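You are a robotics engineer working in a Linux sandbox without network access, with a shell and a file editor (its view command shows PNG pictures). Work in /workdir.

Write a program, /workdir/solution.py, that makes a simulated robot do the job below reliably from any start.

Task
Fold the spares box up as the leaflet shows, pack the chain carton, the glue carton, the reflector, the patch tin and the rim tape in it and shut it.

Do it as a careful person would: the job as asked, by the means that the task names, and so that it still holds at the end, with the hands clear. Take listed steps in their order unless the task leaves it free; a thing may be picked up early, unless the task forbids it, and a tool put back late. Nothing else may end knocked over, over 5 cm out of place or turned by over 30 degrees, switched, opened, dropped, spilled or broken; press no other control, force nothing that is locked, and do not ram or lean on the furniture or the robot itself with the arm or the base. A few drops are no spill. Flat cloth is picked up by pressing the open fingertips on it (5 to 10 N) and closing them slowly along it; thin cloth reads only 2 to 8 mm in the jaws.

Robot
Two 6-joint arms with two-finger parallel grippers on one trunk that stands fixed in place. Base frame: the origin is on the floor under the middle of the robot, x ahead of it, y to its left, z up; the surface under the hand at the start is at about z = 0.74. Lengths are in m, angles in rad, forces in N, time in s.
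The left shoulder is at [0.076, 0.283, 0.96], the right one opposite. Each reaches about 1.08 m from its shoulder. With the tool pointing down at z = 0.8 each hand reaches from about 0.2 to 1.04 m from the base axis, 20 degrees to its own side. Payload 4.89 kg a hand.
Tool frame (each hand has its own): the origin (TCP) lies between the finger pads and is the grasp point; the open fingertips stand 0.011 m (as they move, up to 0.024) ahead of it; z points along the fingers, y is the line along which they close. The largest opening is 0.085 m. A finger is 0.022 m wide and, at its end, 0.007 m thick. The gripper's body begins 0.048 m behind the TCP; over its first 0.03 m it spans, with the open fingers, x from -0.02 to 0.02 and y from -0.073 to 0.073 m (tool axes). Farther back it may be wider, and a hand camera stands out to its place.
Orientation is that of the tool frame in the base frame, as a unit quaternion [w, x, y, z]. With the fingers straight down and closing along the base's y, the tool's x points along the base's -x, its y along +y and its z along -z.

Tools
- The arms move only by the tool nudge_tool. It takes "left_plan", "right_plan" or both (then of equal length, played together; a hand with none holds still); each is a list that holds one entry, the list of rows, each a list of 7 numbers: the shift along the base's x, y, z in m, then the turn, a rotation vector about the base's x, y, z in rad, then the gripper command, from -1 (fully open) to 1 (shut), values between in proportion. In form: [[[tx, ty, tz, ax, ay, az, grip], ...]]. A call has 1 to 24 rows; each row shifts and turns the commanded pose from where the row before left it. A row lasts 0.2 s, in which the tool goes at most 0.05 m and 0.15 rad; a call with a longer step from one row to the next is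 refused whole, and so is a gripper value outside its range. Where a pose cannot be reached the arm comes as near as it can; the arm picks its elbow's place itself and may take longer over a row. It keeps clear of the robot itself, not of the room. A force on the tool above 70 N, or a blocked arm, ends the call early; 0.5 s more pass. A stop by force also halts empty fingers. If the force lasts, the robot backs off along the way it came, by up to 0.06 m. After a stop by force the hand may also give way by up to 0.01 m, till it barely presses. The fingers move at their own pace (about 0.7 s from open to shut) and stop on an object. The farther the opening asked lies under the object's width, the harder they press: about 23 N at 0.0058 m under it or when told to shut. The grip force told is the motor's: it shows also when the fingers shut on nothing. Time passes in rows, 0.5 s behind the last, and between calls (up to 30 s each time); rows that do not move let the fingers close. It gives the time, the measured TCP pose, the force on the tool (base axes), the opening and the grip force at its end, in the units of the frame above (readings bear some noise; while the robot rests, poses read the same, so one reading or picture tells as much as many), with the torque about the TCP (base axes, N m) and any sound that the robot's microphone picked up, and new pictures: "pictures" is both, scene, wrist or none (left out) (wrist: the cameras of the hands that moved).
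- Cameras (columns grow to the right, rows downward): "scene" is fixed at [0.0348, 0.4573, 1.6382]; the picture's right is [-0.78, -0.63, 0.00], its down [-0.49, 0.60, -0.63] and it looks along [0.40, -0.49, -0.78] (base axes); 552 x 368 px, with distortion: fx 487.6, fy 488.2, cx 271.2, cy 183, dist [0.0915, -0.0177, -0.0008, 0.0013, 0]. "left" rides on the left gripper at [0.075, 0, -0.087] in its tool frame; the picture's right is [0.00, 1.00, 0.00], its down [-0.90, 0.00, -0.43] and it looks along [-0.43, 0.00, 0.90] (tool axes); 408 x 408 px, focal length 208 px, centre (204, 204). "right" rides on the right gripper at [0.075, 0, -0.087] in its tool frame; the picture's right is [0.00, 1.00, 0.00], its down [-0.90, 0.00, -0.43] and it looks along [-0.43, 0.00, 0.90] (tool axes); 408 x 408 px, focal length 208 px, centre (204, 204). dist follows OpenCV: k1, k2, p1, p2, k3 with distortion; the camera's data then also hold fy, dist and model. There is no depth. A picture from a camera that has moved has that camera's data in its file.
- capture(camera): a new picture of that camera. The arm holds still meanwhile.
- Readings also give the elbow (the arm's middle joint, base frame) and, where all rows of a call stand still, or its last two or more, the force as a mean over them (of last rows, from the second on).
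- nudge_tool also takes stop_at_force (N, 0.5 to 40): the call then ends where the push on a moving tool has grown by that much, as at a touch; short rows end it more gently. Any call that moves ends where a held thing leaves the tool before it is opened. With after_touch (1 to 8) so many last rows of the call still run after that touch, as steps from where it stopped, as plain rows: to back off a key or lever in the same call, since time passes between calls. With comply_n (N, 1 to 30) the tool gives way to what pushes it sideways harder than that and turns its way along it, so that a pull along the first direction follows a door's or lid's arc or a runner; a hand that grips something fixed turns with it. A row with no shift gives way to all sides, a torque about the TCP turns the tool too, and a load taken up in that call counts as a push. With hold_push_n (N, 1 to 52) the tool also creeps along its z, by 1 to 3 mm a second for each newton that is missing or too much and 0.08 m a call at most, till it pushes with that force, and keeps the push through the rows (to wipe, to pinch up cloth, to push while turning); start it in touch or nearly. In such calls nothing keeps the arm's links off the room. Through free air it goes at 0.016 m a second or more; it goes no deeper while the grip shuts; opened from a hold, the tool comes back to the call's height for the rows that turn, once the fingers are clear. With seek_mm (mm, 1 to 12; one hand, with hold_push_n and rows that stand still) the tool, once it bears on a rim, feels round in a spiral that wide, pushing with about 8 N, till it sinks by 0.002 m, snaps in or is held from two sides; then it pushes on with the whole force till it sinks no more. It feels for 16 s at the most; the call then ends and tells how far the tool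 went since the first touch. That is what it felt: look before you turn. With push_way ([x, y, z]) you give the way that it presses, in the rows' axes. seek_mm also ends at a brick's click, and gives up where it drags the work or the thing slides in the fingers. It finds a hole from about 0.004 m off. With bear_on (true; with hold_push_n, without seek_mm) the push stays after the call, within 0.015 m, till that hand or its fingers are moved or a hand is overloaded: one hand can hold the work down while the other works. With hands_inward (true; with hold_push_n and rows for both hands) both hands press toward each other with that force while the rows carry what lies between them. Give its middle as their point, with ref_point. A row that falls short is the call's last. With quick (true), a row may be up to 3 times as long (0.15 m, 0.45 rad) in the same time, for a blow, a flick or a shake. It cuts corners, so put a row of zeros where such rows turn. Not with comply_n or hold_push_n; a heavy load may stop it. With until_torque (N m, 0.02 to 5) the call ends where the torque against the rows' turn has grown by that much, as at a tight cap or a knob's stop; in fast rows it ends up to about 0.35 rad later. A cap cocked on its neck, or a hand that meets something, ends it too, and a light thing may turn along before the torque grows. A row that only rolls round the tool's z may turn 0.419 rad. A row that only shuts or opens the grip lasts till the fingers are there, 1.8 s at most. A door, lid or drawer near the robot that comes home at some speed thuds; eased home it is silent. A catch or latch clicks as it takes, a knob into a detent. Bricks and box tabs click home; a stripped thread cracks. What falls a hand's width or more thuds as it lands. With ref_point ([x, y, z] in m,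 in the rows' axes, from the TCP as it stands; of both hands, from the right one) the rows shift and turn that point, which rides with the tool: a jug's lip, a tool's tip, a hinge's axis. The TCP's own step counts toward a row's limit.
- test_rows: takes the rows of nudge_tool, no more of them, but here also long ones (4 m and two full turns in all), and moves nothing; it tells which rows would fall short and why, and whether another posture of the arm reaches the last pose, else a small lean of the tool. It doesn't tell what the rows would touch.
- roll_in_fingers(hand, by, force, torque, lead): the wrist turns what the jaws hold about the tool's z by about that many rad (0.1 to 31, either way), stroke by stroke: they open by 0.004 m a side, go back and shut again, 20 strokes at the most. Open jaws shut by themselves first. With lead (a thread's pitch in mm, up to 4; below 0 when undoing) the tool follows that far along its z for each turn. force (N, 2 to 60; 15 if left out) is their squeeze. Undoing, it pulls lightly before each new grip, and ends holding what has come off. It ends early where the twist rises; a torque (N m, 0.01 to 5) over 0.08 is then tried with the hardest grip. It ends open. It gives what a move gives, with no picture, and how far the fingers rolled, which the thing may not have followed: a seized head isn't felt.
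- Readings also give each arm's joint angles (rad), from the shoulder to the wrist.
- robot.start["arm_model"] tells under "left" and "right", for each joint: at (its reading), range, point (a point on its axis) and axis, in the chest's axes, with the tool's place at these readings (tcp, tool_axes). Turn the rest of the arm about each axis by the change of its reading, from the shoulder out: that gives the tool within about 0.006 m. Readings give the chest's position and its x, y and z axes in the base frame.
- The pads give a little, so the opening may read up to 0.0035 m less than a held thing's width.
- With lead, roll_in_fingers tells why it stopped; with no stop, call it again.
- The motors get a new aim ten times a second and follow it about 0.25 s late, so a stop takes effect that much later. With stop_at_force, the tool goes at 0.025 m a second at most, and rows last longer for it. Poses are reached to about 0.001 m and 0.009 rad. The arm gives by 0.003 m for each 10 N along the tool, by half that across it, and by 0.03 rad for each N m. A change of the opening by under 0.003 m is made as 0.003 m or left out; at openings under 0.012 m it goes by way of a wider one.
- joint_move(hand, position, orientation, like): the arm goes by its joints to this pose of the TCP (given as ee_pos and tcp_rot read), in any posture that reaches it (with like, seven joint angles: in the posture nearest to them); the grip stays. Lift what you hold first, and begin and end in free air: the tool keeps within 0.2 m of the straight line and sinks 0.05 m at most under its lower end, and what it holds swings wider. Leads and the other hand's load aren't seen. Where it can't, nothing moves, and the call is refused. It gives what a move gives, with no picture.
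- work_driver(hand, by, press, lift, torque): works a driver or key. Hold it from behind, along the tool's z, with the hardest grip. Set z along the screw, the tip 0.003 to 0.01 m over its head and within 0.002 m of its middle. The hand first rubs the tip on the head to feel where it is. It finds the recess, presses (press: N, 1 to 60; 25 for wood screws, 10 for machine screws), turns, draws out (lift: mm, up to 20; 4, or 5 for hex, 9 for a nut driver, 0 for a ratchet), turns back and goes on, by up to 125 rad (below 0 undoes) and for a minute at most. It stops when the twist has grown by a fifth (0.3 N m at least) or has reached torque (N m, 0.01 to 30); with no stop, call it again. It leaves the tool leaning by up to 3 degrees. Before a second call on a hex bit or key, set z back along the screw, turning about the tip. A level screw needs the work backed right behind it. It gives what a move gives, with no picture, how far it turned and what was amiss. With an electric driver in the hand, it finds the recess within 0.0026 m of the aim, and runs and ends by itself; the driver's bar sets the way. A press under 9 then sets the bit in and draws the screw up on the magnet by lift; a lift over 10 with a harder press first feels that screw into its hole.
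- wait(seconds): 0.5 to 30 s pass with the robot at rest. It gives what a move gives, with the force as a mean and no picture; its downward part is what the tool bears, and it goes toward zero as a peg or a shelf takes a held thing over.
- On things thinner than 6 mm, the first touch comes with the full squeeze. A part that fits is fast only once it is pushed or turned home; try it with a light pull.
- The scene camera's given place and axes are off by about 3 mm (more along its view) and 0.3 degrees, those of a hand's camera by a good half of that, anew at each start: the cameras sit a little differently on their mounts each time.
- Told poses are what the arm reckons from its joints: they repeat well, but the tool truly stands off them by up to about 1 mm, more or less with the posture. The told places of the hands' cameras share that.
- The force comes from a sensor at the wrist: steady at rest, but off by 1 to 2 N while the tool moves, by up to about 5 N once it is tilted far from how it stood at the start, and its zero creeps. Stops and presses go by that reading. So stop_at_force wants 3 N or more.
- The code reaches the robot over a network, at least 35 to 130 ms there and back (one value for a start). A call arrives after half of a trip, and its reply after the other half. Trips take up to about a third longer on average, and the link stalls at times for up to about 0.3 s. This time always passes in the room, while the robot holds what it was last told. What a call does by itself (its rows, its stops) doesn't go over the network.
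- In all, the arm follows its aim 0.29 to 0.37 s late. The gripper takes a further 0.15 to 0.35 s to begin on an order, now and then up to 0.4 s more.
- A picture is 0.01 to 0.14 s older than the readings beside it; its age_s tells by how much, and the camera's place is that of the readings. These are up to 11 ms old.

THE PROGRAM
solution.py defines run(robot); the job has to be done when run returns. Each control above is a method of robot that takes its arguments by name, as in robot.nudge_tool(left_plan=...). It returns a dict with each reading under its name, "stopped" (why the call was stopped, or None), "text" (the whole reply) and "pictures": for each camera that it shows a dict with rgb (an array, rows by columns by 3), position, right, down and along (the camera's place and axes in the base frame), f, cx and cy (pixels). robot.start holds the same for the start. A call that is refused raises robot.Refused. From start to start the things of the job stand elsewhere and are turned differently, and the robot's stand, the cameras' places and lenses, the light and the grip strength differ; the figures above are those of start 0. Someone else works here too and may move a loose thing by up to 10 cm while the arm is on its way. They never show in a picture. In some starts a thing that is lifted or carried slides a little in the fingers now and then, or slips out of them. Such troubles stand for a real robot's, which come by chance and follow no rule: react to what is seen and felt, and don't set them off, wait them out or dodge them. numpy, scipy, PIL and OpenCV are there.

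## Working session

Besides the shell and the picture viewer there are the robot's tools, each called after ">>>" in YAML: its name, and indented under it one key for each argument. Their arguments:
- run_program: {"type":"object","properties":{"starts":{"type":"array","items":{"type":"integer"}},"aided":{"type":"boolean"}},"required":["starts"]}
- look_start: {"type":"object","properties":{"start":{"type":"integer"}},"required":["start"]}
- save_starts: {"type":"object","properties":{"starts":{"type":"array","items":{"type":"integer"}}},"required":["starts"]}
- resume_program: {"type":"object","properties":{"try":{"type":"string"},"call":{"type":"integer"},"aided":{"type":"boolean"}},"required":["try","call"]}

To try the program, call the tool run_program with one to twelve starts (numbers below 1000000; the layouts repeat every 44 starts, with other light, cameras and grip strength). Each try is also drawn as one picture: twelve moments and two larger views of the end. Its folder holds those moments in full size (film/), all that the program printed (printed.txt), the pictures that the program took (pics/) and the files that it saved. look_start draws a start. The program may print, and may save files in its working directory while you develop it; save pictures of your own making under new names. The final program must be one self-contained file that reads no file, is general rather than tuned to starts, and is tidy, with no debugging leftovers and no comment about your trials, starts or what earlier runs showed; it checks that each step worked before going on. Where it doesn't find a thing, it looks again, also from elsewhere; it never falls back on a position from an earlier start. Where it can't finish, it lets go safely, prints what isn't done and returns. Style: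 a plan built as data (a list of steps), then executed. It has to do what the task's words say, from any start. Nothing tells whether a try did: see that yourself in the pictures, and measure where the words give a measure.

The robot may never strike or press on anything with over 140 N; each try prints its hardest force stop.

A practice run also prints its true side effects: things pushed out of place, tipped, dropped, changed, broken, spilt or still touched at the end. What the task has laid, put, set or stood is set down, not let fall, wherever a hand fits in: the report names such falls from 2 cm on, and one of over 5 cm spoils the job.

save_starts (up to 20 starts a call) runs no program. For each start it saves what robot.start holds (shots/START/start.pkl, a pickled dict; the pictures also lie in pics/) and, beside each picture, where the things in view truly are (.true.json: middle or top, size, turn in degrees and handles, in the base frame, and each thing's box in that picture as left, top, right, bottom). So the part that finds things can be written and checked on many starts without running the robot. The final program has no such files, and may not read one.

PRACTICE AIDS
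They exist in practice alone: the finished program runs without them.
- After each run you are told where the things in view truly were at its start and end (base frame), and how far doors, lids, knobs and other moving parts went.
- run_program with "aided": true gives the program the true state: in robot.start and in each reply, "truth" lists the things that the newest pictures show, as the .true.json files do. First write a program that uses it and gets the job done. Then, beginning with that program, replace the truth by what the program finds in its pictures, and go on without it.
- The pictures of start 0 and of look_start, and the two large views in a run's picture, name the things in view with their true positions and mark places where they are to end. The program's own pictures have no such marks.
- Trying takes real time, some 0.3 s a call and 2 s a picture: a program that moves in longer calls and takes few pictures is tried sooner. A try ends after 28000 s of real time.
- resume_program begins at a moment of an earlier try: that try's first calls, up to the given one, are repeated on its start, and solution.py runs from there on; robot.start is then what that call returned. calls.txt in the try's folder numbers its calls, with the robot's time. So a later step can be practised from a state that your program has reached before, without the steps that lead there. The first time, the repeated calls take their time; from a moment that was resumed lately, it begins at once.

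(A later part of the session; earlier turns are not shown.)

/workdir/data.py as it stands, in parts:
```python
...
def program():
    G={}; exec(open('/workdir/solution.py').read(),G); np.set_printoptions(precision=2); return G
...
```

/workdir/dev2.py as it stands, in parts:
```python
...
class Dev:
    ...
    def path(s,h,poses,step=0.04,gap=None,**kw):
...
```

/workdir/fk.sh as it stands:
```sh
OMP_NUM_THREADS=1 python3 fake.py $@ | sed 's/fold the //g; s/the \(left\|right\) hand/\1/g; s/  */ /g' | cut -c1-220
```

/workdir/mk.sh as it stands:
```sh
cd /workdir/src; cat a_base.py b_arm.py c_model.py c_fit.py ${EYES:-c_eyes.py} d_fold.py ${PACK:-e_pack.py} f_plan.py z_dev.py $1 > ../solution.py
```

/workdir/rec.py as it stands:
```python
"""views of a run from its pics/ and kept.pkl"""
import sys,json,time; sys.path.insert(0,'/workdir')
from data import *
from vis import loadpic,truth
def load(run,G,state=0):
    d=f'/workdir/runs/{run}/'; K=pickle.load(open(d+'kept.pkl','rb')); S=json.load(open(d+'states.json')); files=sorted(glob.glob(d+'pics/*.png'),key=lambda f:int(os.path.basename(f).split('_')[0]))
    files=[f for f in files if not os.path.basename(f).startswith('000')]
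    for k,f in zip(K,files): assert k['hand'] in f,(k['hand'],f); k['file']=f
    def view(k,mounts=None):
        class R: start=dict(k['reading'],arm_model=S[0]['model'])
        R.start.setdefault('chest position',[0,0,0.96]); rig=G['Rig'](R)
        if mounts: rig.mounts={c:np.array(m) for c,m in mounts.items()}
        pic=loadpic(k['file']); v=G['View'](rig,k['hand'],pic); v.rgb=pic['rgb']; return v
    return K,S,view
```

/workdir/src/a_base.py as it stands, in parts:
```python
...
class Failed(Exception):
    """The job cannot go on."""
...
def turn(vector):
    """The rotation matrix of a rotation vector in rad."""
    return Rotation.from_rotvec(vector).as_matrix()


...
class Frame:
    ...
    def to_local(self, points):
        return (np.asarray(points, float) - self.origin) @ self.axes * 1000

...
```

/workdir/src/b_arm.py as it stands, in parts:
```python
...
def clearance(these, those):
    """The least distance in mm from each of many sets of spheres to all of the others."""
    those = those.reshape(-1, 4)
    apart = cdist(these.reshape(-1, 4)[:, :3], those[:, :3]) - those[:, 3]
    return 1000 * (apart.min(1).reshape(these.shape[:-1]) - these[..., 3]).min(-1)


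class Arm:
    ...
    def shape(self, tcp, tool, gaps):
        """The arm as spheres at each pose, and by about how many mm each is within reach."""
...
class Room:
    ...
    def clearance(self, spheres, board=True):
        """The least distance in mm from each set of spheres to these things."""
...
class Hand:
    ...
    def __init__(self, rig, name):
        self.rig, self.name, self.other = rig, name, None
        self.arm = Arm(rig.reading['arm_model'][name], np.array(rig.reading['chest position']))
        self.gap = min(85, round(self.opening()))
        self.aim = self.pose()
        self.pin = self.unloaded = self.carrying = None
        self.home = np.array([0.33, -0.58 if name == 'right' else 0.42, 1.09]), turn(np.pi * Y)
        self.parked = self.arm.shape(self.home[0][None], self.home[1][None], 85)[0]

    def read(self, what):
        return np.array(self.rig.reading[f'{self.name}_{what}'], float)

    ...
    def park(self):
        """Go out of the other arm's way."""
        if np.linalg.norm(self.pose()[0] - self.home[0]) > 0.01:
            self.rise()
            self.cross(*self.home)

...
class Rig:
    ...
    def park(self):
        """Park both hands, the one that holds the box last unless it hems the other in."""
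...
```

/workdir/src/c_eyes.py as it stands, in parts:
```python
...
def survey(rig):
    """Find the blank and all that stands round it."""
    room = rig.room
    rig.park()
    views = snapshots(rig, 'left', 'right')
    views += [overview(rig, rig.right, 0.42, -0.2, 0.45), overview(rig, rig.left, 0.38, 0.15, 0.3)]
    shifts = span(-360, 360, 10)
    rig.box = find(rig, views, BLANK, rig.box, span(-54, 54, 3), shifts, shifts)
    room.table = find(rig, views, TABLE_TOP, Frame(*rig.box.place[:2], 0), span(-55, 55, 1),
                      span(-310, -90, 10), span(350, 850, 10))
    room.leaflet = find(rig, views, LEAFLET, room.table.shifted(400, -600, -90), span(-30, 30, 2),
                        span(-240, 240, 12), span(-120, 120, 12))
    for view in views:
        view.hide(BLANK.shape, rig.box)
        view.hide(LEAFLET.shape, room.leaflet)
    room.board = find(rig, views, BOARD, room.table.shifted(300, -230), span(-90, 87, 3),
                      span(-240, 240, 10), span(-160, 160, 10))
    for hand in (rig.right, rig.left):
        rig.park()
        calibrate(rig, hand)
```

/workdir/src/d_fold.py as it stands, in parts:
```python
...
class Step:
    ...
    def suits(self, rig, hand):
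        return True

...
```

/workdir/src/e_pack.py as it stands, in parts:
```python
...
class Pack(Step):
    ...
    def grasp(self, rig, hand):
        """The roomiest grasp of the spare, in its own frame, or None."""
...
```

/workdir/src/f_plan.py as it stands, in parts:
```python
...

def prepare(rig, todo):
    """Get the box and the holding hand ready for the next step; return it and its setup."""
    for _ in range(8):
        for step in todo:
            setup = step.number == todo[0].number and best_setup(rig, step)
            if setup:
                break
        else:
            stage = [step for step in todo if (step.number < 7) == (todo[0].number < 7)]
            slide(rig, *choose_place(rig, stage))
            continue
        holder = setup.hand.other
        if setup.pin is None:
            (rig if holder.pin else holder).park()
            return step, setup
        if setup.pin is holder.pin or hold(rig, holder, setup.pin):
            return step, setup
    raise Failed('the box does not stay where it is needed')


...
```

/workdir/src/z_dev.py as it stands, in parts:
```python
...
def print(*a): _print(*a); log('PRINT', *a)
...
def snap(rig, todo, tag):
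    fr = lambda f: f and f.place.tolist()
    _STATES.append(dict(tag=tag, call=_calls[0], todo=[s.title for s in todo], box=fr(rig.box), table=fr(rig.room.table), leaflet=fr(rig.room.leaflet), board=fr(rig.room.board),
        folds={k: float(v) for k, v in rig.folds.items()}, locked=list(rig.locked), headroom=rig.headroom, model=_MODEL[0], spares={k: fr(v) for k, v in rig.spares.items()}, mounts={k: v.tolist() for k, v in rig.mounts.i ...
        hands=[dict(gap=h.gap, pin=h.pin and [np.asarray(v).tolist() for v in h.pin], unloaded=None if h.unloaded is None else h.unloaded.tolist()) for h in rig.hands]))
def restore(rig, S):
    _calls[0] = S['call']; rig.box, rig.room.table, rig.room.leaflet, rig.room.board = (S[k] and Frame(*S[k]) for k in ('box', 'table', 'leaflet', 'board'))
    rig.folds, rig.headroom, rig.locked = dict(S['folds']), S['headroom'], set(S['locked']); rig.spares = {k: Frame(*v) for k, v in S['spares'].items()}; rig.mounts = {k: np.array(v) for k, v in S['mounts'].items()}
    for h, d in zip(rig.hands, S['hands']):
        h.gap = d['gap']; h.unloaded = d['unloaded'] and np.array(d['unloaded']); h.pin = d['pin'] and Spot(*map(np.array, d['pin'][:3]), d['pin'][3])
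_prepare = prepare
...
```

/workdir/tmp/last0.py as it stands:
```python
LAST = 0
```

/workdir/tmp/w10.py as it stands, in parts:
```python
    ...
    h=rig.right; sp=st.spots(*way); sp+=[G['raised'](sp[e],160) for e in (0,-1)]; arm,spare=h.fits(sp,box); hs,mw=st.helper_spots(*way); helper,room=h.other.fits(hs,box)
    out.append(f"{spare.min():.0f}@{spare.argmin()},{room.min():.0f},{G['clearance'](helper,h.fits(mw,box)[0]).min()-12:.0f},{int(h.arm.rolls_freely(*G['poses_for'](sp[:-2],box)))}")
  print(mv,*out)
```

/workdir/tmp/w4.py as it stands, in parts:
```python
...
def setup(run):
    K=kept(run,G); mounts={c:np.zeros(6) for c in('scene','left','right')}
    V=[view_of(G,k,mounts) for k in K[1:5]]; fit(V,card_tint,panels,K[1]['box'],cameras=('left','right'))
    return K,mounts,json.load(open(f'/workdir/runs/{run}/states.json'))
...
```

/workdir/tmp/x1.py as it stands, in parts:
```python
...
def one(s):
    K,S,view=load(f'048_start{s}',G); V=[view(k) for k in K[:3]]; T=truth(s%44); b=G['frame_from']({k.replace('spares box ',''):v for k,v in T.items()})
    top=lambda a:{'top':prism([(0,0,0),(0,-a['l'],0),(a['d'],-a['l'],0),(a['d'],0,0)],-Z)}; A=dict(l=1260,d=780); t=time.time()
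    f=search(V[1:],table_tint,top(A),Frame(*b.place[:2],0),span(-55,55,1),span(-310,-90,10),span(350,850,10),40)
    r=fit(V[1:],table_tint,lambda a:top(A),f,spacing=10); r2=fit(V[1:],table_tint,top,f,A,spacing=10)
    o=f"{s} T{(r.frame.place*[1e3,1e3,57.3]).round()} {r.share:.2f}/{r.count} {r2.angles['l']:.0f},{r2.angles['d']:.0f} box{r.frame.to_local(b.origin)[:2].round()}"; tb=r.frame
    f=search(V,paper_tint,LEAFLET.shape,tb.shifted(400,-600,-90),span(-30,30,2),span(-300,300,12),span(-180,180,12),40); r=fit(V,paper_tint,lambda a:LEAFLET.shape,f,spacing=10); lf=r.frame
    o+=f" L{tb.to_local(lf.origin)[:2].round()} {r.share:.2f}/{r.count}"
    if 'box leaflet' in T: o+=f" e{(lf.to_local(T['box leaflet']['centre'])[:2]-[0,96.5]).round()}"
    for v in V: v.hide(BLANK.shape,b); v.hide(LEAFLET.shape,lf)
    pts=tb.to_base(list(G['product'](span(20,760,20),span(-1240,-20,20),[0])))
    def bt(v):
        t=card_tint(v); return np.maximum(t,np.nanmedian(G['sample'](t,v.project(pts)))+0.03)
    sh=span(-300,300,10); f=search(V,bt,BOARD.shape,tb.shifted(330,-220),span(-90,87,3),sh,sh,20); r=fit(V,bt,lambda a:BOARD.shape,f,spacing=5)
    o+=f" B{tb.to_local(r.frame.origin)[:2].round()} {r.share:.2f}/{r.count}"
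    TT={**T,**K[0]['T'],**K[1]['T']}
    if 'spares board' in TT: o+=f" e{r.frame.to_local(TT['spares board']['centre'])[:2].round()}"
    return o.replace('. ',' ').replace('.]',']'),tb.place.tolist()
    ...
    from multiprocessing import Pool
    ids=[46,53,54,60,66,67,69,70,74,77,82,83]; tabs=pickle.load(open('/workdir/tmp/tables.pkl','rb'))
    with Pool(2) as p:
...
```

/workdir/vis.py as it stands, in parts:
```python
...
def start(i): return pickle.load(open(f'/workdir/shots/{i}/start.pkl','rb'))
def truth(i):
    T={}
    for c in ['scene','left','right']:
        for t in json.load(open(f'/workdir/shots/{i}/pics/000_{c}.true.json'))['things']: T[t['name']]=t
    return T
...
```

```bash
cd /workdir && python3 - <<'E'
p='src/b_arm.py'; s=open(p).read()
s=s.replace("""        self.pin = self.unloaded = self.carrying = None
        self.home = np.array([0.33, -0.58 if name == 'right' else 0.42, 1.09]), turn(np.pi * Y)
        self.parked = self.arm.shape(self.home[0][None], self.home[1][None], 85)[0]
""","""        self.pin = self.unloaded = self.carrying = self.home = self.parked = None
        self.set_home(0.33, -0.58 if name == 'right' else 0.42)

    def set_home(self, x, y):
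        \"\"\"Choose where the hand parks; return the mm that it has to spare there.\"\"\"
        self.home = np.array([x, y, 1.09]), turn(np.pi * Y)
        self.parked = self.arm.shape(self.home[0][None], self.home[1][None], 85)[0]
        return self.rig.room.clearance(self.parked[0, 3:])
""")
open(p,'w').write(s)
p='src/c_eyes.py'; s=open(p).read()
s=s.replace("""    for hand in (rig.right, rig.left):
        rig.park()
        calibrate""","""    for x, y in ((0.3, 0.6), (0.33, 0.42)):
        if rig.left.set_home(x, y) > 40:
            break
    for hand in (rig.right, rig.left):
        rig.park()
        calibrate""")
open(p,'w').write(s)
p='src/z_dev.py'; s=open(p).read()
s=s.replace("hands=[dict(gap=h.gap,","hands=[dict(home=h.home[0][:2].tolist(), gap=h.gap,").replace("        h.gap = d['gap'];","        h.set_home(*d['home']); h.gap = d['gap'];")
open(p,'w').write(s)
E
sh mk.sh; time sh fk.sh; sh mk.sh /workdir/tmp/last0.py
```

```text
0 l|llll|rllrrrrrrlr|rrr n422 13s sp4 arm 16 room 8 l [ 30 -75] 0;l [-0 50] 0;l [-30 -75] 8
1 l|lrrllllrrrrrrrr|rrr n402 5s sp7 arm 16 room 15 l [-60 -25] -8;l [0 0] -16
2 rrrrrlllrrrlrlrr|lrr n402 4s sp4 arm 15 room 18 l [ -0 -50] 0
3 rrrrrlllrrrrllrr|lrr n403 4s sp4 arm 16 room 10 l [ 0 -50] 0
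4 r|lrrllllrrrrrrrr|rrr n396 6s sp3 arm 14 room 14 r [ -15 -100] 0;l [0 0] -16
5 llrll|lllrrrrrrrr|rrr n404 4s sp7 arm 19 room 18 l [0 0] 8;l [0 0] -16
6 lrlrl|rllrrrrrrrr|rrr n416 6s sp3 arm 14 room 11 r [-90 150] 32;r [0 0] -8
7 rllll|lllrrrrrrrr|rrr n392 5s sp0 arm 13 room 3 l [-60 0] 0;l [-15 0] 8
8 llrlrlllrlrrrrrr|rrr n402 4s sp3 arm 14 room 11 l [0 0] -8
9 rrrrrlllrllrlrlr|lrr n404 4s sp7 arm 27 room 35 l [ -0 -25] -8
10 lrrrl|rllrrrrrr|rrrrr n411 7s sp2 arm 14 room 10 r [-90 200] 24;r [ 30 -50] 0
11 rllll|lllrlrrrrrr|rrr n403 6s sp3 arm 28 room 7 l [-45 25] -16;l [-15 50] 16
12 lrlrllllrlrrrrrr|rrr n391 4s sp1 arm 14 room 4 l [0 0] 16
13 rlrrllllrlrrrrrr|rrr n381 4s sp7 arm 24 room 21 l [0 0] 8
14 l|lrlr|lllrrrrrrrr|rrr n434 9s sp4 arm 23 room 10 l [ 30 150] 24;r [0 0] -32;r [0 0] 8
15 r|rrrrlllrllrrrrr|rrr n408 7s sp4 arm 16 room 9 l [45 -0] -8;l [0 0] 24
16 lrrrl|lllrrrrrrrr|rrr n425 4s sp3 arm 14 room 14 l [-15 -25] 0;l [0 0] 24
17 rlrlrlllrrrrrrrrrrr n391 3s sp12 arm 24 room 22 
18 llrrrl|llrrrrrrrrrrr n397 4s sp3 arm 14 room 20 l [ 0 25] 0
19 r|rrlrll|l|rrrrrrrrrrr n425 11s sp6 arm 26 room 17 r [ 45 -50] 16;r [ 0 25] 0;r [ -45 -100] -24
20 lrrrr|lll|rrrrrrrrrrr n427 5s sp5 arm 22 room 8 l [-15 -25] 0;l [0 0] 32
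21 lllll|lllrrrrrrr|rrrr n413 8s sp9 arm 24 room 12 l [-45 0] 8;l [ 0 100] 0
22 l|rlrl|lllrrrrrlrr|rrr n432 10s sp4 arm 16 room 23 l [ 0 100] 8;l [-30 -75] 0;l [0 0] 32
23 rrrrllllrrrrlrrr|rrr n401 4s sp4 arm 16 room 10 l [0 0] 24
24 lrrrllllrrrrrrrr|rrr n381 3s sp1 arm 11 room 22 l [0 0] 16
25 llrrl|lllrrrrrrrr|rrr n427 5s sp2 arm 16 room 18 l [-30 -75] 0;l [0 0] 24
26 l|lllllllrrrrrrrr|rrr n388 8s sp3 arm 15 room 7 l [ 45 -50] 8;l [0 0] 8
27 lrrrl|rllrrrrrr|rrrrr n403 6s sp3 arm 14 room 15 r [-90 125] 32;r [ -0 -50] -8
28 rllrlll|lrrrrrllr|lrr n416 4s sp2 arm 14 room 5 l [0 0] -8;l [-15 -50] 0
29 llrrl|lllrrrrrrr|rrrr n425 6s sp3 arm 14 room 15 l [-45 -25] 16;l [30 75] 8
30 rllrrl|llrllrlrllrrr n398 4s sp3 arm 14 room 22 l [ 0 25] 0
31 rlllllllrllrrrrrrrr n353 3s sp3 arm 14 room 13 
32 lllll|lllrrrrrrrr|rrr n411 6s sp2 arm 14 room 5 l [-15 -50] 0;l [ -15 -100] 0
33 llrrl|lllrrrrrrrr|rrr n408 5s sp3 arm 14 room 11 l [-15 -50] 16;r [0 0] 8
34 l|llrl|rrrrrrrrr|rrrrr n434 9s sp7 arm 19 room 12 l [-15 -0] -24;l [-75 125] 40;r [0 0] -16
35 lllrl|rll|rrrrrrrrrrr n387 7s sp6 arm 20 room 12 r [30 25] 0;r [ -45 -100] -24
36 rrrrrl|llrrrrrrrr|rrr n412 4s sp3 arm 14 room 8 l [-0 25] 0;l [-15 -25] 0
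37 r|lrrl|rrrrrrrrrrrrrr n423 8s sp3 arm 14 room 7 l [-45 -25] 0;l [-45 75] 40
38 l|rlrllllrrrr n277 17s sp8 arm 24 room 13 l [-45 -0] 0;Stopped, as there is no room for the hands at the box @pre pack the patch tin
39 lllrrlllrlrrrrrrrrr n376 3s sp1 arm 14 room 4 
40 lrrrrlllrrrrrrrrrrr n366 3s sp3 arm 14 room 13 
41 lrrrrlllrrrrrrrrrrr n377 3s sp3 arm 14 room 9 
42 r|lrlr|lllrrrrrrrr|rrr n435 9s sp6 arm 16 room 24 l [ 60 175] 16;r [0 0] -40;r [0 0] 24
43 lrrrllll|rlrrrrrlrrr n390 5s sp6 arm 20 room 11 l [-30 -50] 0
real	2m12.587s
user	4m18.391s
sys	0m1.021s
```

```bash
cd /workdir && cat > tmp/x2.py <<'E'
import sys; sys.path.insert(0,'/workdir')
from rec import *
from vis import start
G=program(); K,S,view=load('048_start82',G)
T=dict(truth(38))
for k in K: T.update(k['T'])
class R: start=start(38); Refused=KeyError
rig=G['Rig'](R); F=G['Frame']
tabs=pickle.load(open('/workdir/tmp/tables.pkl','rb')); rig.room.table=F(*tabs[38])
t=T['spares board']; rig.room.board=F(*t['centre'][:2],np.radians(t['yaw'])); print(t['centre'],t['yaw'])
rig.box=G['frame_from']({k.replace('spares box ',''):v for k,v in T.items()})
print(rig.left.set_home(0.3,0.6))
for sp in G['SPARES']:
    t=T[sp.name]; rig.spares[sp.name]=F(*t['centre'][:2],np.radians(t['yaw']))
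for st in G['PLAN']:
    if isinstance(st,G['Pack']):
        f=rig.spares[st.spare.name]; print(st.title,f.place, rig.room.board.to_local(f.origin)[:2],[st.grasp(rig,h) is not None for h in rig.hands])
        for h in rig.hands:
            spots=[G['upright'](0,0,13,G['heading'](a),60) for a in range(0,360,90)]
            sph,ease=h.arm.shape(*G['poses_for'](spots,f),60)
            print('  ',h.name,ease.round(),rig.room.clearance(sph[:,3:],False).round(),G['clearance'](sph,h.other.parked).round())
E
python3 tmp/x2.py
```

```text
[0.332, 0.298, 0.744] -174.0
94.99999999999991
pack the chain carton [ 0.34  0.19 -2.98] [ -0.33 111.65] [True, True]
   left [78. 78. 46. 78.] [95. 95. 95. 95.] [316. 316. 316. 316.]
   right [247. 247.  92.  95.] [95. 95. 95. 95.] [122. 120. 122. 102.]
pack the glue carton [ 0.33  0.26 -3.11] [ 3.4  41.87] [True, True]
   left [33. 33. -3. 33.] [89. 95. 95. 95.] [332. 332. 332. 332.]
   right [190. 190. 121.  66.] [89. 95. 95. 95.] [60. 73. 71. 73.]
pack the reflector [ 0.37  0.33 -2.95] [-41.61 -22.78] [True, True]
   left [ 40.  40. -15.  40.] [95. 95. 95. 95.] [347. 347. 347. 347.]
   right [111. 111.  98.  89.] [95. 95. 95. 95.] [55. 73. 73. 73.]
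pack the patch tin [ 0.28  0.33 -2.86] [ 45.07 -39.93] [False, False]
   left [-45. -45. -45. -45.] [57. 56. 82. 56.] [331. 331. 331. 331.]
   right [133. 133. 101.  87.] [57. 56. 82. 56.] [-5. -5. -5. -5.]
pack the rim tape [ 0.35  0.4  -3.04] [ -29.66 -100.45] [True, True]
   left [6. 6. 6. 6.] [95. 95. 95. 95.] [362. 362. 362. 362.]
   right [47. 47. 47. 47.] [95. 95. 95. 95.] [29. 29. 29. 29.]
```

```bash
cd /workdir && cat >> tmp/x2.py <<'E'
st=G['PLAN'][12]; f=rig.spares['patch tin']; h=rig.right
for home in [(0.33,0.42),(0.45,0.45),(0.45,0.6),(0.3,0.6),(0.3,0.7),(0.15,0.65),(0.0,0.65),(-0.15,0.6)]:
    r=rig.left.set_home(*home)
    spots=[G['upright'](0,0,z,G['heading'](a),70) for z in (13,100) for a in range(0,360,90)]
    sph,ease=h.arm.shape(*G['poses_for'](spots,f),70); P=h.other.parked[0]
    d=G['cdist'](sph[0,:,:3],P[:,:3])-sph[0,:,3:]-P[:,3]
    print(home,round(r),G['clearance'](sph,P).round(),np.unravel_index(d.argmin(),d.shape),rig.left.arm.shape(rig.left.home[0][None],rig.left.home[1][None],85)[1].round())
E
python3 tmp/x2.py | tail -8
```

```text
(0.33, 0.42) 95 [ 26.  27.  27.  27. -14.  -6.  -6.  -6.] (np.int64(43), np.int64(5)) [75.]
(0.45, 0.45) 93 [34. 34. 34. 34. -2. 29. 40. 29.] (np.int64(29), np.int64(5)) [208.]
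(0.45, 0.6) 71 [ 11.  13.  13.  13. -40.  -9.   0.  -9.] (np.int64(43), np.int64(5)) [225.]
(0.3, 0.6) 95 [ -5.  -5.  -5.  -5. -40. -20. -19. -20.] (np.int64(36), np.int64(5)) [108.]
(0.3, 0.7) 95 [ -6.  -6.  -6.  -6. -27. -12. -14. -14.] (np.int64(36), np.int64(5)) [183.]
(0.15, 0.65) 95 [-19. -19. -19. -19. -46. -46. -46. -46.] (np.int64(34), np.int64(8)) [47.]
(0.0, 0.65) 95 [ 30.  30.  30.  30. -17. -17. -17. -17.] (np.int64(34), np.int64(9)) [36.]
(-0.15, 0.6) 95 [ 90. 115. 119. 109.  87.  87.  87.  87.] (np.int64(43), np.int64(1)) [6.]
```

```bash
cd /workdir && python3 - <<'E'
p='src/c_eyes.py'; s=open(p).read()
s=s.replace("""    for x, y in ((0.3, 0.6), (0.33, 0.42)):
        if rig.left.set_home(x, y) > 40:
            break
""","")
open(p,'w').write(s)
p='src/f_plan.py'; s=open(p).read()
s=s.replace('''def prepare(rig, todo):
    """Get the box and the holding hand ready for the next step; return it and its setup."""
    for _ in range(8):
''','''def make_way(rig, step):
    """Choose a place for the left hand to park in which it keeps no hand from a step."""
    for x, y in ((0.33, 0.42), (0.45, 0.45), (0.3, 0.6)):
        if ((rig.left.set_home(x, y) > 40 or y < 0.45)
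                and any(step.suits(rig, hand) for hand in rig.hands)):
            return
    raise Failed(f'no hand gets near enough to {step.title}')


def prepare(rig, todo):
    """Get the box and the holding hand ready for the next step; return it and its setup."""
    make_way(rig, todo[0])
    for _ in range(8):
''')
open(p,'w').write(s)
E
sh mk.sh; sh fk.sh 38 15 30 31; sh mk.sh /workdir/tmp/last0.py
```

```text
38 l|rlrllllrrrlrlrr|rrr n412 5s sp8 arm 24 room 13 l [-45 -0] 0;l [0 0] 8
15 r|rrrrlllrllrrrrr|rrr n400 7s sp4 arm 16 room 9 l [45 -0] -8;l [0 0] 24
30 rllrrl|llrllrlrllrrr n394 4s sp3 arm 14 room 22 l [ 0 25] 0
31 rlllllllrllrrrrrrrr n349 3s sp3 arm 14 room 13 
```

```bash
cd /workdir && sh mk.sh && tail -3 solution.py | cut -c1-100
```

```text
    rig = _RIG[0]; snap(rig, [], 'end'); E = np.array(_ERR or [[0] * 4])
    log('END t', round(rig.reading['time']), 'calls', _calls[0], 'look mean', E[:, :3].mean(0), 'sd'
    pickle.dump(_KEPT, open('kept.pkl', 'wb')); json.dump(_STATES, open('states.json', 'w'))
```

>>> run_program:
  starts: [63,79,53,60,70,74,77,82,83,81]
  aided: true

```text
start 63: the program ran to its end; ended at 1524 s after 620 calls; force stops 0; side effects: none; picture: runs/049_start63/film.png
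truly, at the start (base frame, m): spares box middle [0.791, -0.238, 0.741], turned -153.0 degrees; chain carton middle [0.498, 0.22, 0.76], turned 26.0 degrees; spares box inside top [0.792, -0.239, 0.743], turned -153.0 degrees; glue carton middle [0.529, 0.157, 0.759], turned 19.0 degrees; reflector middle [0.512, 0.081, 0.758], turned 28.0 degrees; patch tin middle [0.599, 0.098, 0.758], turned 33.0 degrees; rim tape middle [0.554, 0.014, 0.757], turned 23.0 degrees; spares board middle [0.542, 0.117, 0.744], turned 23.0 degrees; spares box right front ear middle [0.624, -0.192, 0.741], turned to -0.0 degrees (shut 90.0, open 0.0); spares box right side middle [0.678, -0.297, 0.741], turned to -0.0 degrees (shut 90.0, open 0.0); spares box front wall middle [0.737, -0.133, 0.741], turned to -0.0 degrees (shut 90.0, open 0.0); spares box wall top middle [0.723, -0.106, 0.741], turned to -0.0 degrees (shut 90.0, open 0.0); spares box inner wall middle [0.709, -0.08, 0.741], turned to -0.0 degrees (shut 90.0, open 0.0); spares box right back ear middle [0.732, -0.401, 0.741], turned to 0.0 degrees (shut 90.0, open 0.0); spares box back wall middle [0.846, -0.343, 0.741], turned to -0.0 degrees (shut 90.0, open 0.0); spares box left front ear middle [0.851, -0.074, 0.741], turned to -0.0 degrees (shut 90.0, open 0.0)
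truly, at the end (base frame, m): spares box middle [0.702, -0.134, 0.741], turned -160.0 degrees; spares box inside top [0.702, -0.135, 0.743], turned -160.0 degrees; patch tin middle [0.683, -0.196, 0.752], turned 118.0 degrees; rim tape middle [0.755, -0.17, 0.751], turned -126.0 degrees; spares box lid middle [0.704, -0.14, 0.791], turned to 94.4 degrees (shut 90.0, open 0.0); spares box wall top middle [0.671, -0.051, 0.795], turned to 84.1 degrees (shut 90.0, open 0.0); spares box inner wall middle [0.672, -0.054, 0.769], turned to 95.1 degrees (shut 90.0, open 0.0); spares box back wall middle [0.734, -0.221, 0.768], turned to 87.8 degrees (shut 90.0, open 0.0); spares box lid flap middle [0.674, -0.058, 0.766], turned to 85.4 degrees (shut 90.0, open 0.0); spares box left lid wing middle [0.794, -0.105, 0.77], turned to 91.3 degrees (shut 90.0, open 0.0); spares box right lid wing middle [0.612, -0.171, 0.77], turned to 89.5 degrees (shut 90.0, open 0.0); spares box front wall middle [0.67, -0.048, 0.768], turned to 89.5 degrees (shut 90.0, open 0.0); spares box left side middle [0.797, -0.099, 0.768], turned to 89.7 degrees (shut 90.0, open 0.0); spares box right side middle [0.606, -0.169, 0.768], turned to 89.9 degrees (shut 90.0, open 0.0); spares box left back ear middle [0.8, -0.192, 0.768], turned to 89.7 degrees (shut 90.0, open 0.0); spares box right back ear middle [0.664, -0.242, 0.768], turned to 89.5 degrees (shut 90.0, open 0.0)
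truly, parts that move: spares box right front ear turns from 90 (shut) to 0 (open) degrees: -0 at the start, -71.2 to 164.4 on the way, 89.6 at the end; spares box right side turns from 90 (shut) to 0 (open) degrees: -0 at the start, -0 to 158.7 on the way, 89.9 at the end; spares box front wall turns from 90 (shut) to 0 (open) degrees: -0 at the start, -0.1 to 90.6 on the way, 89.5 at the end; spares box wall top turns from 90 (shut) to 0 (open) degrees: -0 at the start, -0.2 to 84.9 on the way, 84.1 at the end; spares box inner wall turns from 90 (shut) to 0 (open) degrees: -0 at the start, -0 to 126 on the way, 95.1 at the end; spares box right back ear turns from 90 (shut) to 0 (open) degrees: 0 at the start, -71.2 to 162.8 on the way, 89.5 at the end; spares box back wall turns from 90 (shut) to 0 (open) degrees: -0 at the start, -0.1 to 89.4 on the way, 87.8 at the end; spares box left front ear turns from 90 (shut) to 0 (open) degrees: -0 at the start, -65.2 to 162.9 on the way, 89.6 at the end
Trying again, as the fingers do not get round the patch tin.
The box is folded, packed and shut.

start 79: the program ran to its end; ended at 1369 s after 590 calls; force stops 0; side effects: none; picture: runs/049_start79/film.png
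truly, at the start (base frame, m): spares box middle [0.727, -0.173, 0.741], turned -134.0 degrees; chain carton middle [0.493, 0.027, 0.76], turned 134.0 degrees; spares box inside top [0.729, -0.174, 0.743], turned -134.0 degrees; glue carton middle [0.543, 0.076, 0.759], turned 127.0 degrees; reflector middle [0.622, 0.084, 0.758], turned 136.0 degrees; patch tin middle [0.578, 0.161, 0.758], turned 141.0 degrees; rim tape middle [0.673, 0.144, 0.757], turned 131.0 degrees; spares board middle [0.578, 0.101, 0.744], turned 131.0 degrees; spares box right front ear middle [0.554, -0.184, 0.741], turned to -0.0 degrees (shut 90.0, open 0.0); spares box right side middle [0.639, -0.266, 0.741], turned to 0.0 degrees (shut 90.0, open 0.0); spares box inner wall middle [0.599, -0.05, 0.741], turned to -0.0 degrees (shut 90.0, open 0.0); spares box front wall middle [0.642, -0.091, 0.741], turned to -0.0 degrees (shut 90.0, open 0.0); spares box wall top middle [0.62, -0.071, 0.741], turned to -0.0 degrees (shut 90.0, open 0.0); spares box left front ear middle [0.73, 0.001, 0.741], turned to -0.0 degrees (shut 90.0, open 0.0); spares box right back ear middle [0.724, -0.346, 0.741], turned to 0.0 degrees (shut 90.0, open 0.0); spares box back wall middle [0.813, -0.254, 0.741], turned to -0.0 degrees (shut 90.0, open 0.0)
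truly, at the end (base frame, m): spares box middle [0.686, -0.116, 0.741], turned -157.0 degrees; spares box inside top [0.686, -0.118, 0.743], turned -157.0 degrees; spares box lid flap middle [0.72, -0.197, 0.959], turned to 72.6 degrees (shut 90.0, open 0.0); spares box lid middle [0.732, -0.224, 0.868], turned to 45.3 degrees (shut 90.0, open 0.0); spares box left lid wing middle [0.813, -0.167, 0.87], turned to 89.5 degrees (shut 90.0, open 0.0); spares box right lid wing middle [0.635, -0.243, 0.87], turned to 89.4 degrees (shut 90.0, open 0.0); spares box left front ear middle [0.717, -0.006, 0.768], turned to 89.6 degrees (shut 90.0, open 0.0); spares box front wall middle [0.65, -0.032, 0.768], turned to 89.5 degrees (shut 90.0, open 0.0); spares box inner wall middle [0.652, -0.038, 0.769], turned to 96.0 degrees (shut 90.0, open 0.0); spares board middle [0.578, 0.101, 0.744], turned 131.0 degrees; spares box right front ear middle [0.584, -0.064, 0.768], turned to 89.6 degrees (shut 90.0, open 0.0); spares box left side middle [0.779, -0.076, 0.768], turned to 89.3 degrees (shut 90.0, open 0.0); spares box back wall middle [0.729, -0.216, 0.762], turned to 50.0 degrees (shut 90.0, open 0.0); spares box left back ear middle [0.787, -0.169, 0.768], turned to 88.5 degrees (shut 90.0, open 0.0); spares box right side middle [0.592, -0.156, 0.768], turned to 89.6 degrees (shut 90.0, open 0.0); box leaflet middle [1.024, -0.001, 0.873], turned -40.0 degrees
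truly, parts that move: spares box right front ear turns from 90 (shut) to 0 (open) degrees: -0 at the start, -68.1 to 164.2 on the way, 89.6 at the end; spares box right side turns from 90 (shut) to 0 (open) degrees: 0 at the start, 0 to 157.7 on the way, 89.6 at the end; spares box inner wall turns from 90 (shut) to 0 (open) degrees: -0 at the start, -0 to 125.1 on the way, 96 at the end; spares box front wall turns from 90 (shut) to 0 (open) degrees: -0 at the start, -0.1 to 90.6 on the way, 89.5 at the end; spares box wall top turns from 90 (shut) to 0 (open) degrees: -0 at the start, -0.4 to 83.8 on the way, 83.1 at the end; spares box left front ear turns from 90 (shut) to 0 (open) degrees: -0 at the start, -55.4 to 163.7 on the way, 89.6 at the end; spares box right back ear turns from 90 (shut) to 0 (open) degrees: 0 at the start, -68 to 161.8 on the way, 89.7 at the end; spares box back wall turns from 90 (shut) to 0 (open) degrees: -0 at the start, -0.1 to 89.5 on the way, 50 at the end
Trying again, as the flap does not go in.
Stopped, as the box is nowhere to be seen. Not done: shut the lid

start 53: the program ran to its end; ended at 1880 s after 867 calls; force stops 1, the hardest at 95 N; side effects: none; picture: runs/049_start53/film.png
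truly, at the start (base frame, m): spares box middle [0.425, -0.044, 0.741], turned 175.0 degrees; chain carton middle [0.591, 0.396, 0.76], turned 23.0 degrees; spares box inside top [0.425, -0.045, 0.743], turned 175.0 degrees; glue carton middle [0.618, 0.331, 0.759], turned 16.0 degrees; reflector middle [0.596, 0.255, 0.758], turned 25.0 degrees; patch tin middle [0.684, 0.267, 0.758], turned 30.0 degrees; rim tape middle [0.633, 0.186, 0.757], turned 20.0 degrees; spares box left side middle [0.553, -0.055, 0.741], turned to 0.0 degrees (shut 90.0, open 0.0); spares box left front ear middle [0.564, 0.062, 0.741], turned to -0.0 degrees (shut 90.0, open 0.0); spares box left back ear middle [0.542, -0.172, 0.741], turned to 0.0 degrees (shut 90.0, open 0.0); spares box front wall middle [0.436, 0.074, 0.741], turned to -0.0 degrees (shut 90.0, open 0.0); spares box wall top middle [0.439, 0.104, 0.741], turned to -0.0 degrees (shut 90.0, open 0.0); box leaflet middle [0.799, -0.179, 0.873], turned -90.0 degrees; spares box inner wall middle [0.442, 0.133, 0.741], turned to -0.0 degrees (shut 90.0, open 0.0); spares box back wall middle [0.415, -0.161, 0.741], turned to -0.0 degrees (shut 90.0, open 0.0); spares box right side middle [0.298, -0.032, 0.741], turned to -0.0 degrees (shut 90.0, open 0.0)
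truly, at the end (base frame, m): spares box middle [0.424, -0.045, 0.741], turned 176.0 degrees; chain carton middle [0.387, -0.016, 0.754], turned 85.0 degrees; spares box inside top [0.424, -0.046, 0.743], turned 176.0 degrees; glue carton middle [0.468, -0.056, 0.753], turned -4.0 degrees; reflector middle [0.469, -0.003, 0.752], turned 86.0 degrees; patch tin middle [0.382, -0.092, 0.752], turned 124.0 degrees; rim tape middle [0.456, -0.099, 0.751], turned -159.0 degrees; spares box left back ear middle [0.49, -0.138, 0.769], turned to 91.4 degrees (shut 90.0, open 0.0); spares box left lid wing middle [0.503, -0.285, 0.768], turned to 90.7 degrees (shut 90.0, open 0.0); spares box back wall middle [0.415, -0.163, 0.742], turned to 0.1 degrees (shut 90.0, open 0.0); spares box lid middle [0.406, -0.275, 0.747], turned to 3.4 degrees (shut 90.0, open 0.0); spares box right back ear middle [0.345, -0.126, 0.769], turned to 91.8 degrees (shut 90.0, open 0.0); spares box right lid wing middle [0.289, -0.27, 0.747], turned to 0.5 degrees (shut 90.0, open 0.0); spares box lid flap middle [0.398, -0.38, 0.764], turned to 30.0 degrees (shut 90.0, open 0.0); spares box left side middle [0.526, -0.053, 0.768], turned to 88.9 degrees (shut 90.0, open 0.0); spares box right side middle [0.322, -0.037, 0.768], turned to 88.9 degrees (shut 90.0, open 0.0)
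truly, parts that move: spares box left side turns from 90 (shut) to 0 (open) degrees: 0 at the start, 0 to 156.6 on the way, 88.9 at the end; spares box left front ear turns from 90 (shut) to 0 (open) degrees: -0 at the start, -64.5 to 160.9 on the way, 89.6 at the end; spares box left back ear turns from 90 (shut) to 0 (open) degrees: 0 at the start, -64.4 to 164.7 on the way, 91.4 at the end; spares box front wall turns from 90 (shut) to 0 (open) degrees: -0 at the start, -0 to 90.5 on the way, 89.5 at the end; spares box wall top turns from 90 (shut) to 0 (open) degrees: -0 at the start, -0.1 to 86.4 on the way, 84.9 at the end; spares box inner wall turns from 90 (shut) to 0 (open) degrees: -0 at the start, -0 to 128.2 on the way, 94.3 at the end; spares box back wall turns from 90 (shut) to 0 (open) degrees: -0 at the start, -0.1 to 87.4 on the way, 0.1 at the end; spares box right side turns from 90 (shut) to 0 (open) degrees: -0 at the start, -0 to 158.4 on the way, 88.9 at the end
Trying again, as the reflector is not between the fingers.
Trying again, as the patch tin is not where it was.
Trying again, as the flap does not come off the table.
Trying again, as the flap does not come off the table.
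Trying again, as the flap does not come off the table.
Trying again, as the flap does not come off the table.
Stopped, as the flap does not come off the table. Not done: fold the near wing up; fold the flap up; lift the lid; shut the lid

start 60: the program ran to its end; ended at 1305 s after 577 calls; force stops 0; side effects: none; picture: runs/049_start60/film.png
truly, at the start (base frame, m): spares box middle [0.434, -0.179, 0.741], turned 171.0 degrees; chain carton middle [0.416, 0.178, 0.76], turned 94.0 degrees; spares box inside top [0.434, -0.181, 0.743], turned 171.0 degrees; glue carton middle [0.486, 0.183, 0.759], turned 87.0 degrees; reflector middle [0.55, 0.138, 0.758], turned 96.0 degrees; patch tin middle [0.567, 0.225, 0.758], turned 101.0 degrees; rim tape middle [0.628, 0.151, 0.757], turned 91.0 degrees; spares box left side middle [0.561, -0.2, 0.741], turned to 0.0 degrees (shut 90.0, open 0.0); box leaflet middle [0.733, -0.17, 0.873], turned -94.0 degrees; spares box left back ear middle [0.541, -0.316, 0.741], turned to 0.0 degrees (shut 90.0, open 0.0); spares box back wall middle [0.415, -0.296, 0.741], turned to -0.0 degrees (shut 90.0, open 0.0); spares box left front ear middle [0.579, -0.084, 0.741], turned to -0.0 degrees (shut 90.0, open 0.0); spares box front wall middle [0.453, -0.062, 0.741], turned to -0.0 degrees (shut 90.0, open 0.0); spares board middle [0.528, 0.18, 0.744], turned 91.0 degrees; spares box wall top middle [0.458, -0.033, 0.741], turned to -0.0 degrees (shut 90.0, open 0.0); spares box left lid wing middle [0.512, -0.43, 0.741], turned to 0.0 degrees (shut 90.0, open 0.0)
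truly, at the end (base frame, m): spares box middle [0.452, -0.16, 0.741], turned -165.0 degrees; chain carton middle [0.407, -0.146, 0.754], turned 105.0 degrees; spares box inside top [0.452, -0.161, 0.743], turned -165.0 degrees; glue carton middle [0.496, -0.158, 0.753], turned 15.0 degrees; reflector middle [0.483, -0.108, 0.752], turned 105.0 degrees; patch tin middle [0.429, -0.219, 0.752], turned 119.0 degrees; rim tape middle [0.503, -0.202, 0.751], turned 99.0 degrees; spares box lid middle [0.453, -0.167, 0.792], turned to 94.2 degrees (shut 90.0, open 0.0); spares box wall top middle [0.429, -0.074, 0.795], turned to 85.8 degrees (shut 90.0, open 0.0); spares box inner wall middle [0.43, -0.078, 0.769], turned to 93.4 degrees (shut 90.0, open 0.0); spares box lid flap middle [0.431, -0.082, 0.766], turned to 85.6 degrees (shut 90.0, open 0.0); spares box back wall middle [0.475, -0.249, 0.768], turned to 87.7 degrees (shut 90.0, open 0.0); spares box left lid wing middle [0.546, -0.139, 0.771], turned to 90.7 degrees (shut 90.0, open 0.0); spares box right lid wing middle [0.359, -0.189, 0.771], turned to 89.4 degrees (shut 90.0, open 0.0); spares box front wall middle [0.428, -0.071, 0.768], turned to 89.5 degrees (shut 90.0, open 0.0); spares box left side middle [0.55, -0.134, 0.768], turned to 89.6 degrees (shut 90.0, open 0.0)
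truly, parts that move: spares box left side turns from 90 (shut) to 0 (open) degrees: 0 at the start, 0 to 157.4 on the way, 89.6 at the end; spares box left back ear turns from 90 (shut) to 0 (open) degrees: 0 at the start, -67.1 to 164.6 on the way, 89.7 at the end; spares box back wall turns from 90 (shut) to 0 (open) degrees: -0 at the start, -0.1 to 87.7 on the way, 87.7 at the end; spares box left front ear turns from 90 (shut) to 0 (open) degrees: -0 at the start, -67.1 to 164.1 on the way, 89.6 at the end; spares box front wall turns from 90 (shut) to 0 (open) degrees: -0 at the start, -0.1 to 90.6 on the way, 89.5 at the end; spares box wall top turns from 90 (shut) to 0 (open) degrees: -0 at the start, -0.1 to 87.3 on the way, 85.8 at the end; spares box left lid wing turns from 90 (shut) to 0 (open) degrees: 0 at the start, 0 to 157.3 on the way, 90.7 at the end; spares box right side turns from 90 (shut) to 0 (open) degrees: 0 at the start, 0 to 157.5 on the way, 89.6 at the end
The box is folded, packed and shut.

start 70: the program ran to its end; ended at 808 s after 347 calls; force stops 0; side effects: spares chain was dropped, not set down; chain carton was let fall 6 cm into its place; picture: runs/049_start70/film.png
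truly, at the start (base frame, m): spares box middle [0.458, -0.136, 0.741], turned -174.0 degrees; chain carton middle [0.686, 0.212, 0.76], turned -95.0 degrees; spares box inside top [0.458, -0.138, 0.743], turned -174.0 degrees; glue carton middle [0.617, 0.217, 0.759], turned -102.0 degrees; reflector middle [0.56, 0.272, 0.758], turned -93.0 degrees; patch tin middle [0.53, 0.188, 0.758], turned -88.0 degrees; rim tape middle [0.481, 0.271, 0.757], turned -98.0 degrees; box leaflet middle [0.732, -0.11, 0.873], turned -85.0 degrees; spares board middle [0.576, 0.227, 0.744], turned -98.0 degrees; spares box left side middle [0.585, -0.122, 0.741], turned to 0.0 degrees (shut 90.0, open 0.0); spares box left front ear middle [0.572, -0.006, 0.741], turned to -0.0 degrees (shut 90.0, open 0.0); spares box front wall middle [0.445, -0.019, 0.741], turned to -0.0 degrees (shut 90.0, open 0.0); spares box left back ear middle [0.598, -0.239, 0.741], turned to 0.0 degrees (shut 90.0, open 0.0); spares box wall top middle [0.442, 0.011, 0.741], turned to -0.0 degrees (shut 90.0, open 0.0); spares box back wall middle [0.47, -0.254, 0.741], turned to -0.0 degrees (shut 90.0, open 0.0); spares box inner wall middle [0.438, 0.04, 0.741], turned to -0.0 degrees (shut 90.0, open 0.0)
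truly, at the end (base frame, m): spares box middle [0.41, -0.116, 0.741], turned -165.0 degrees; chain carton middle [0.59, 0.143, 0.76], turned -65.0 degrees; spares box inside top [0.41, -0.118, 0.743], turned -165.0 degrees; glue carton middle [0.621, 0.23, 0.759], turned -103.0 degrees; reflector middle [0.56, 0.272, 0.758], turned -93.0 degrees; patch tin middle [0.527, 0.19, 0.758], turned -88.0 degrees; rim tape middle [0.481, 0.271, 0.757], turned -98.0 degrees; spares box right back ear middle [0.361, -0.219, 0.768], turned to 91.2 degrees (shut 90.0, open 0.0); spares box lid middle [0.466, -0.334, 0.782], turned to 9.1 degrees (shut 90.0, open 0.0); spares box back wall middle [0.439, -0.23, 0.747], turned to 11.1 degrees (shut 90.0, open 0.0); spares box left back ear middle [0.502, -0.182, 0.768], turned to 93.1 degrees (shut 90.0, open 0.0); spares box right side middle [0.311, -0.142, 0.768], turned to 89.0 degrees (shut 90.0, open 0.0); spares box right lid wing middle [0.353, -0.366, 0.783], turned to 0.2 degrees (shut 90.0, open 0.0); spares box wall top middle [0.387, -0.03, 0.795], turned to 86.8 degrees (shut 90.0, open 0.0); spares box left side middle [0.508, -0.09, 0.768], turned to 89.0 degrees (shut 90.0, open 0.0); spares box lid flap middle [0.492, -0.431, 0.822], turned to 8.7 degrees (shut 90.0, open 0.0)
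truly, parts that move: spares box left side turns from 90 (shut) to 0 (open) degrees: 0 at the start, 0 to 157.3 on the way, 89 at the end; spares box left front ear turns from 90 (shut) to 0 (open) degrees: -0 at the start, -66.6 to 162.7 on the way, 89.6 at the end; spares box front wall turns from 90 (shut) to 0 (open) degrees: -0 at the start, -0.1 to 90.6 on the way, 89.5 at the end; spares box left back ear turns from 90 (shut) to 0 (open) degrees: 0 at the start, -66.6 to 163.9 on the way, 93.1 at the end; spares box wall top turns from 90 (shut) to 0 (open) degrees: -0 at the start, -0 to 87.5 on the way, 86.8 at the end; spares box back wall turns from 90 (shut) to 0 (open) degrees: -0 at the start, -0.1 to 87.3 on the way, 11.1 at the end; spares box inner wall turns from 90 (shut) to 0 (open) degrees: -0 at the start, -0 to 128 on the way, 92.4 at the end; spares box right side turns from 90 (shut) to 0 (open) degrees: 0 at the start, 0 to 157.7 on the way, 89 at the end
Trying again, as the chain carton slipped out of the fingers.
Trying again, as the chain carton is not where it was.
Trying again, as the chain carton is not where it was.
Trying again, as the chain carton is not where it was.
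Stopped, as the chain carton is not where it was. Not done: pack the chain carton; pack the glue carton; pack the reflector; pack the patch tin; pack the rim tape; fold the far wing up; fold the near wing up; fold the flap up; lift the lid; shut the lid

start 74: the program ran to its end; ended at 884 s after 386 calls; force stops 0; side effects: none; picture: runs/049_start74/film.png
truly, at the start (base frame, m): spares box middle [0.458, 0.007, 0.741], turned 171.0 degrees; chain carton middle [0.753, 0.317, 0.76], turned -89.0 degrees; spares box inside top [0.457, 0.005, 0.743], turned 171.0 degrees; glue carton middle [0.683, 0.315, 0.759], turned -96.0 degrees; reflector middle [0.62, 0.363, 0.758], turned -87.0 degrees; patch tin middle [0.599, 0.277, 0.758], turned -82.0 degrees; rim tape middle [0.542, 0.354, 0.757], turned -92.0 degrees; box leaflet middle [0.761, -0.074, 0.873], turned -94.0 degrees; spares box left back ear middle [0.565, -0.13, 0.741], turned to 0.0 degrees (shut 90.0, open 0.0); spares box left side middle [0.584, -0.014, 0.741], turned to 0.0 degrees (shut 90.0, open 0.0); spares box left lid wing middle [0.536, -0.244, 0.741], turned to 0.0 degrees (shut 90.0, open 0.0); spares box left front ear middle [0.603, 0.102, 0.741], turned to -0.0 degrees (shut 90.0, open 0.0); spares box back wall middle [0.438, -0.11, 0.741], turned to -0.0 degrees (shut 90.0, open 0.0); spares board middle [0.641, 0.32, 0.744], turned -92.0 degrees; spares box lid middle [0.42, -0.221, 0.741], turned to 0.0 degrees (shut 90.0, open 0.0); spares box front wall middle [0.477, 0.124, 0.741], turned to -0.0 degrees (shut 90.0, open 0.0)
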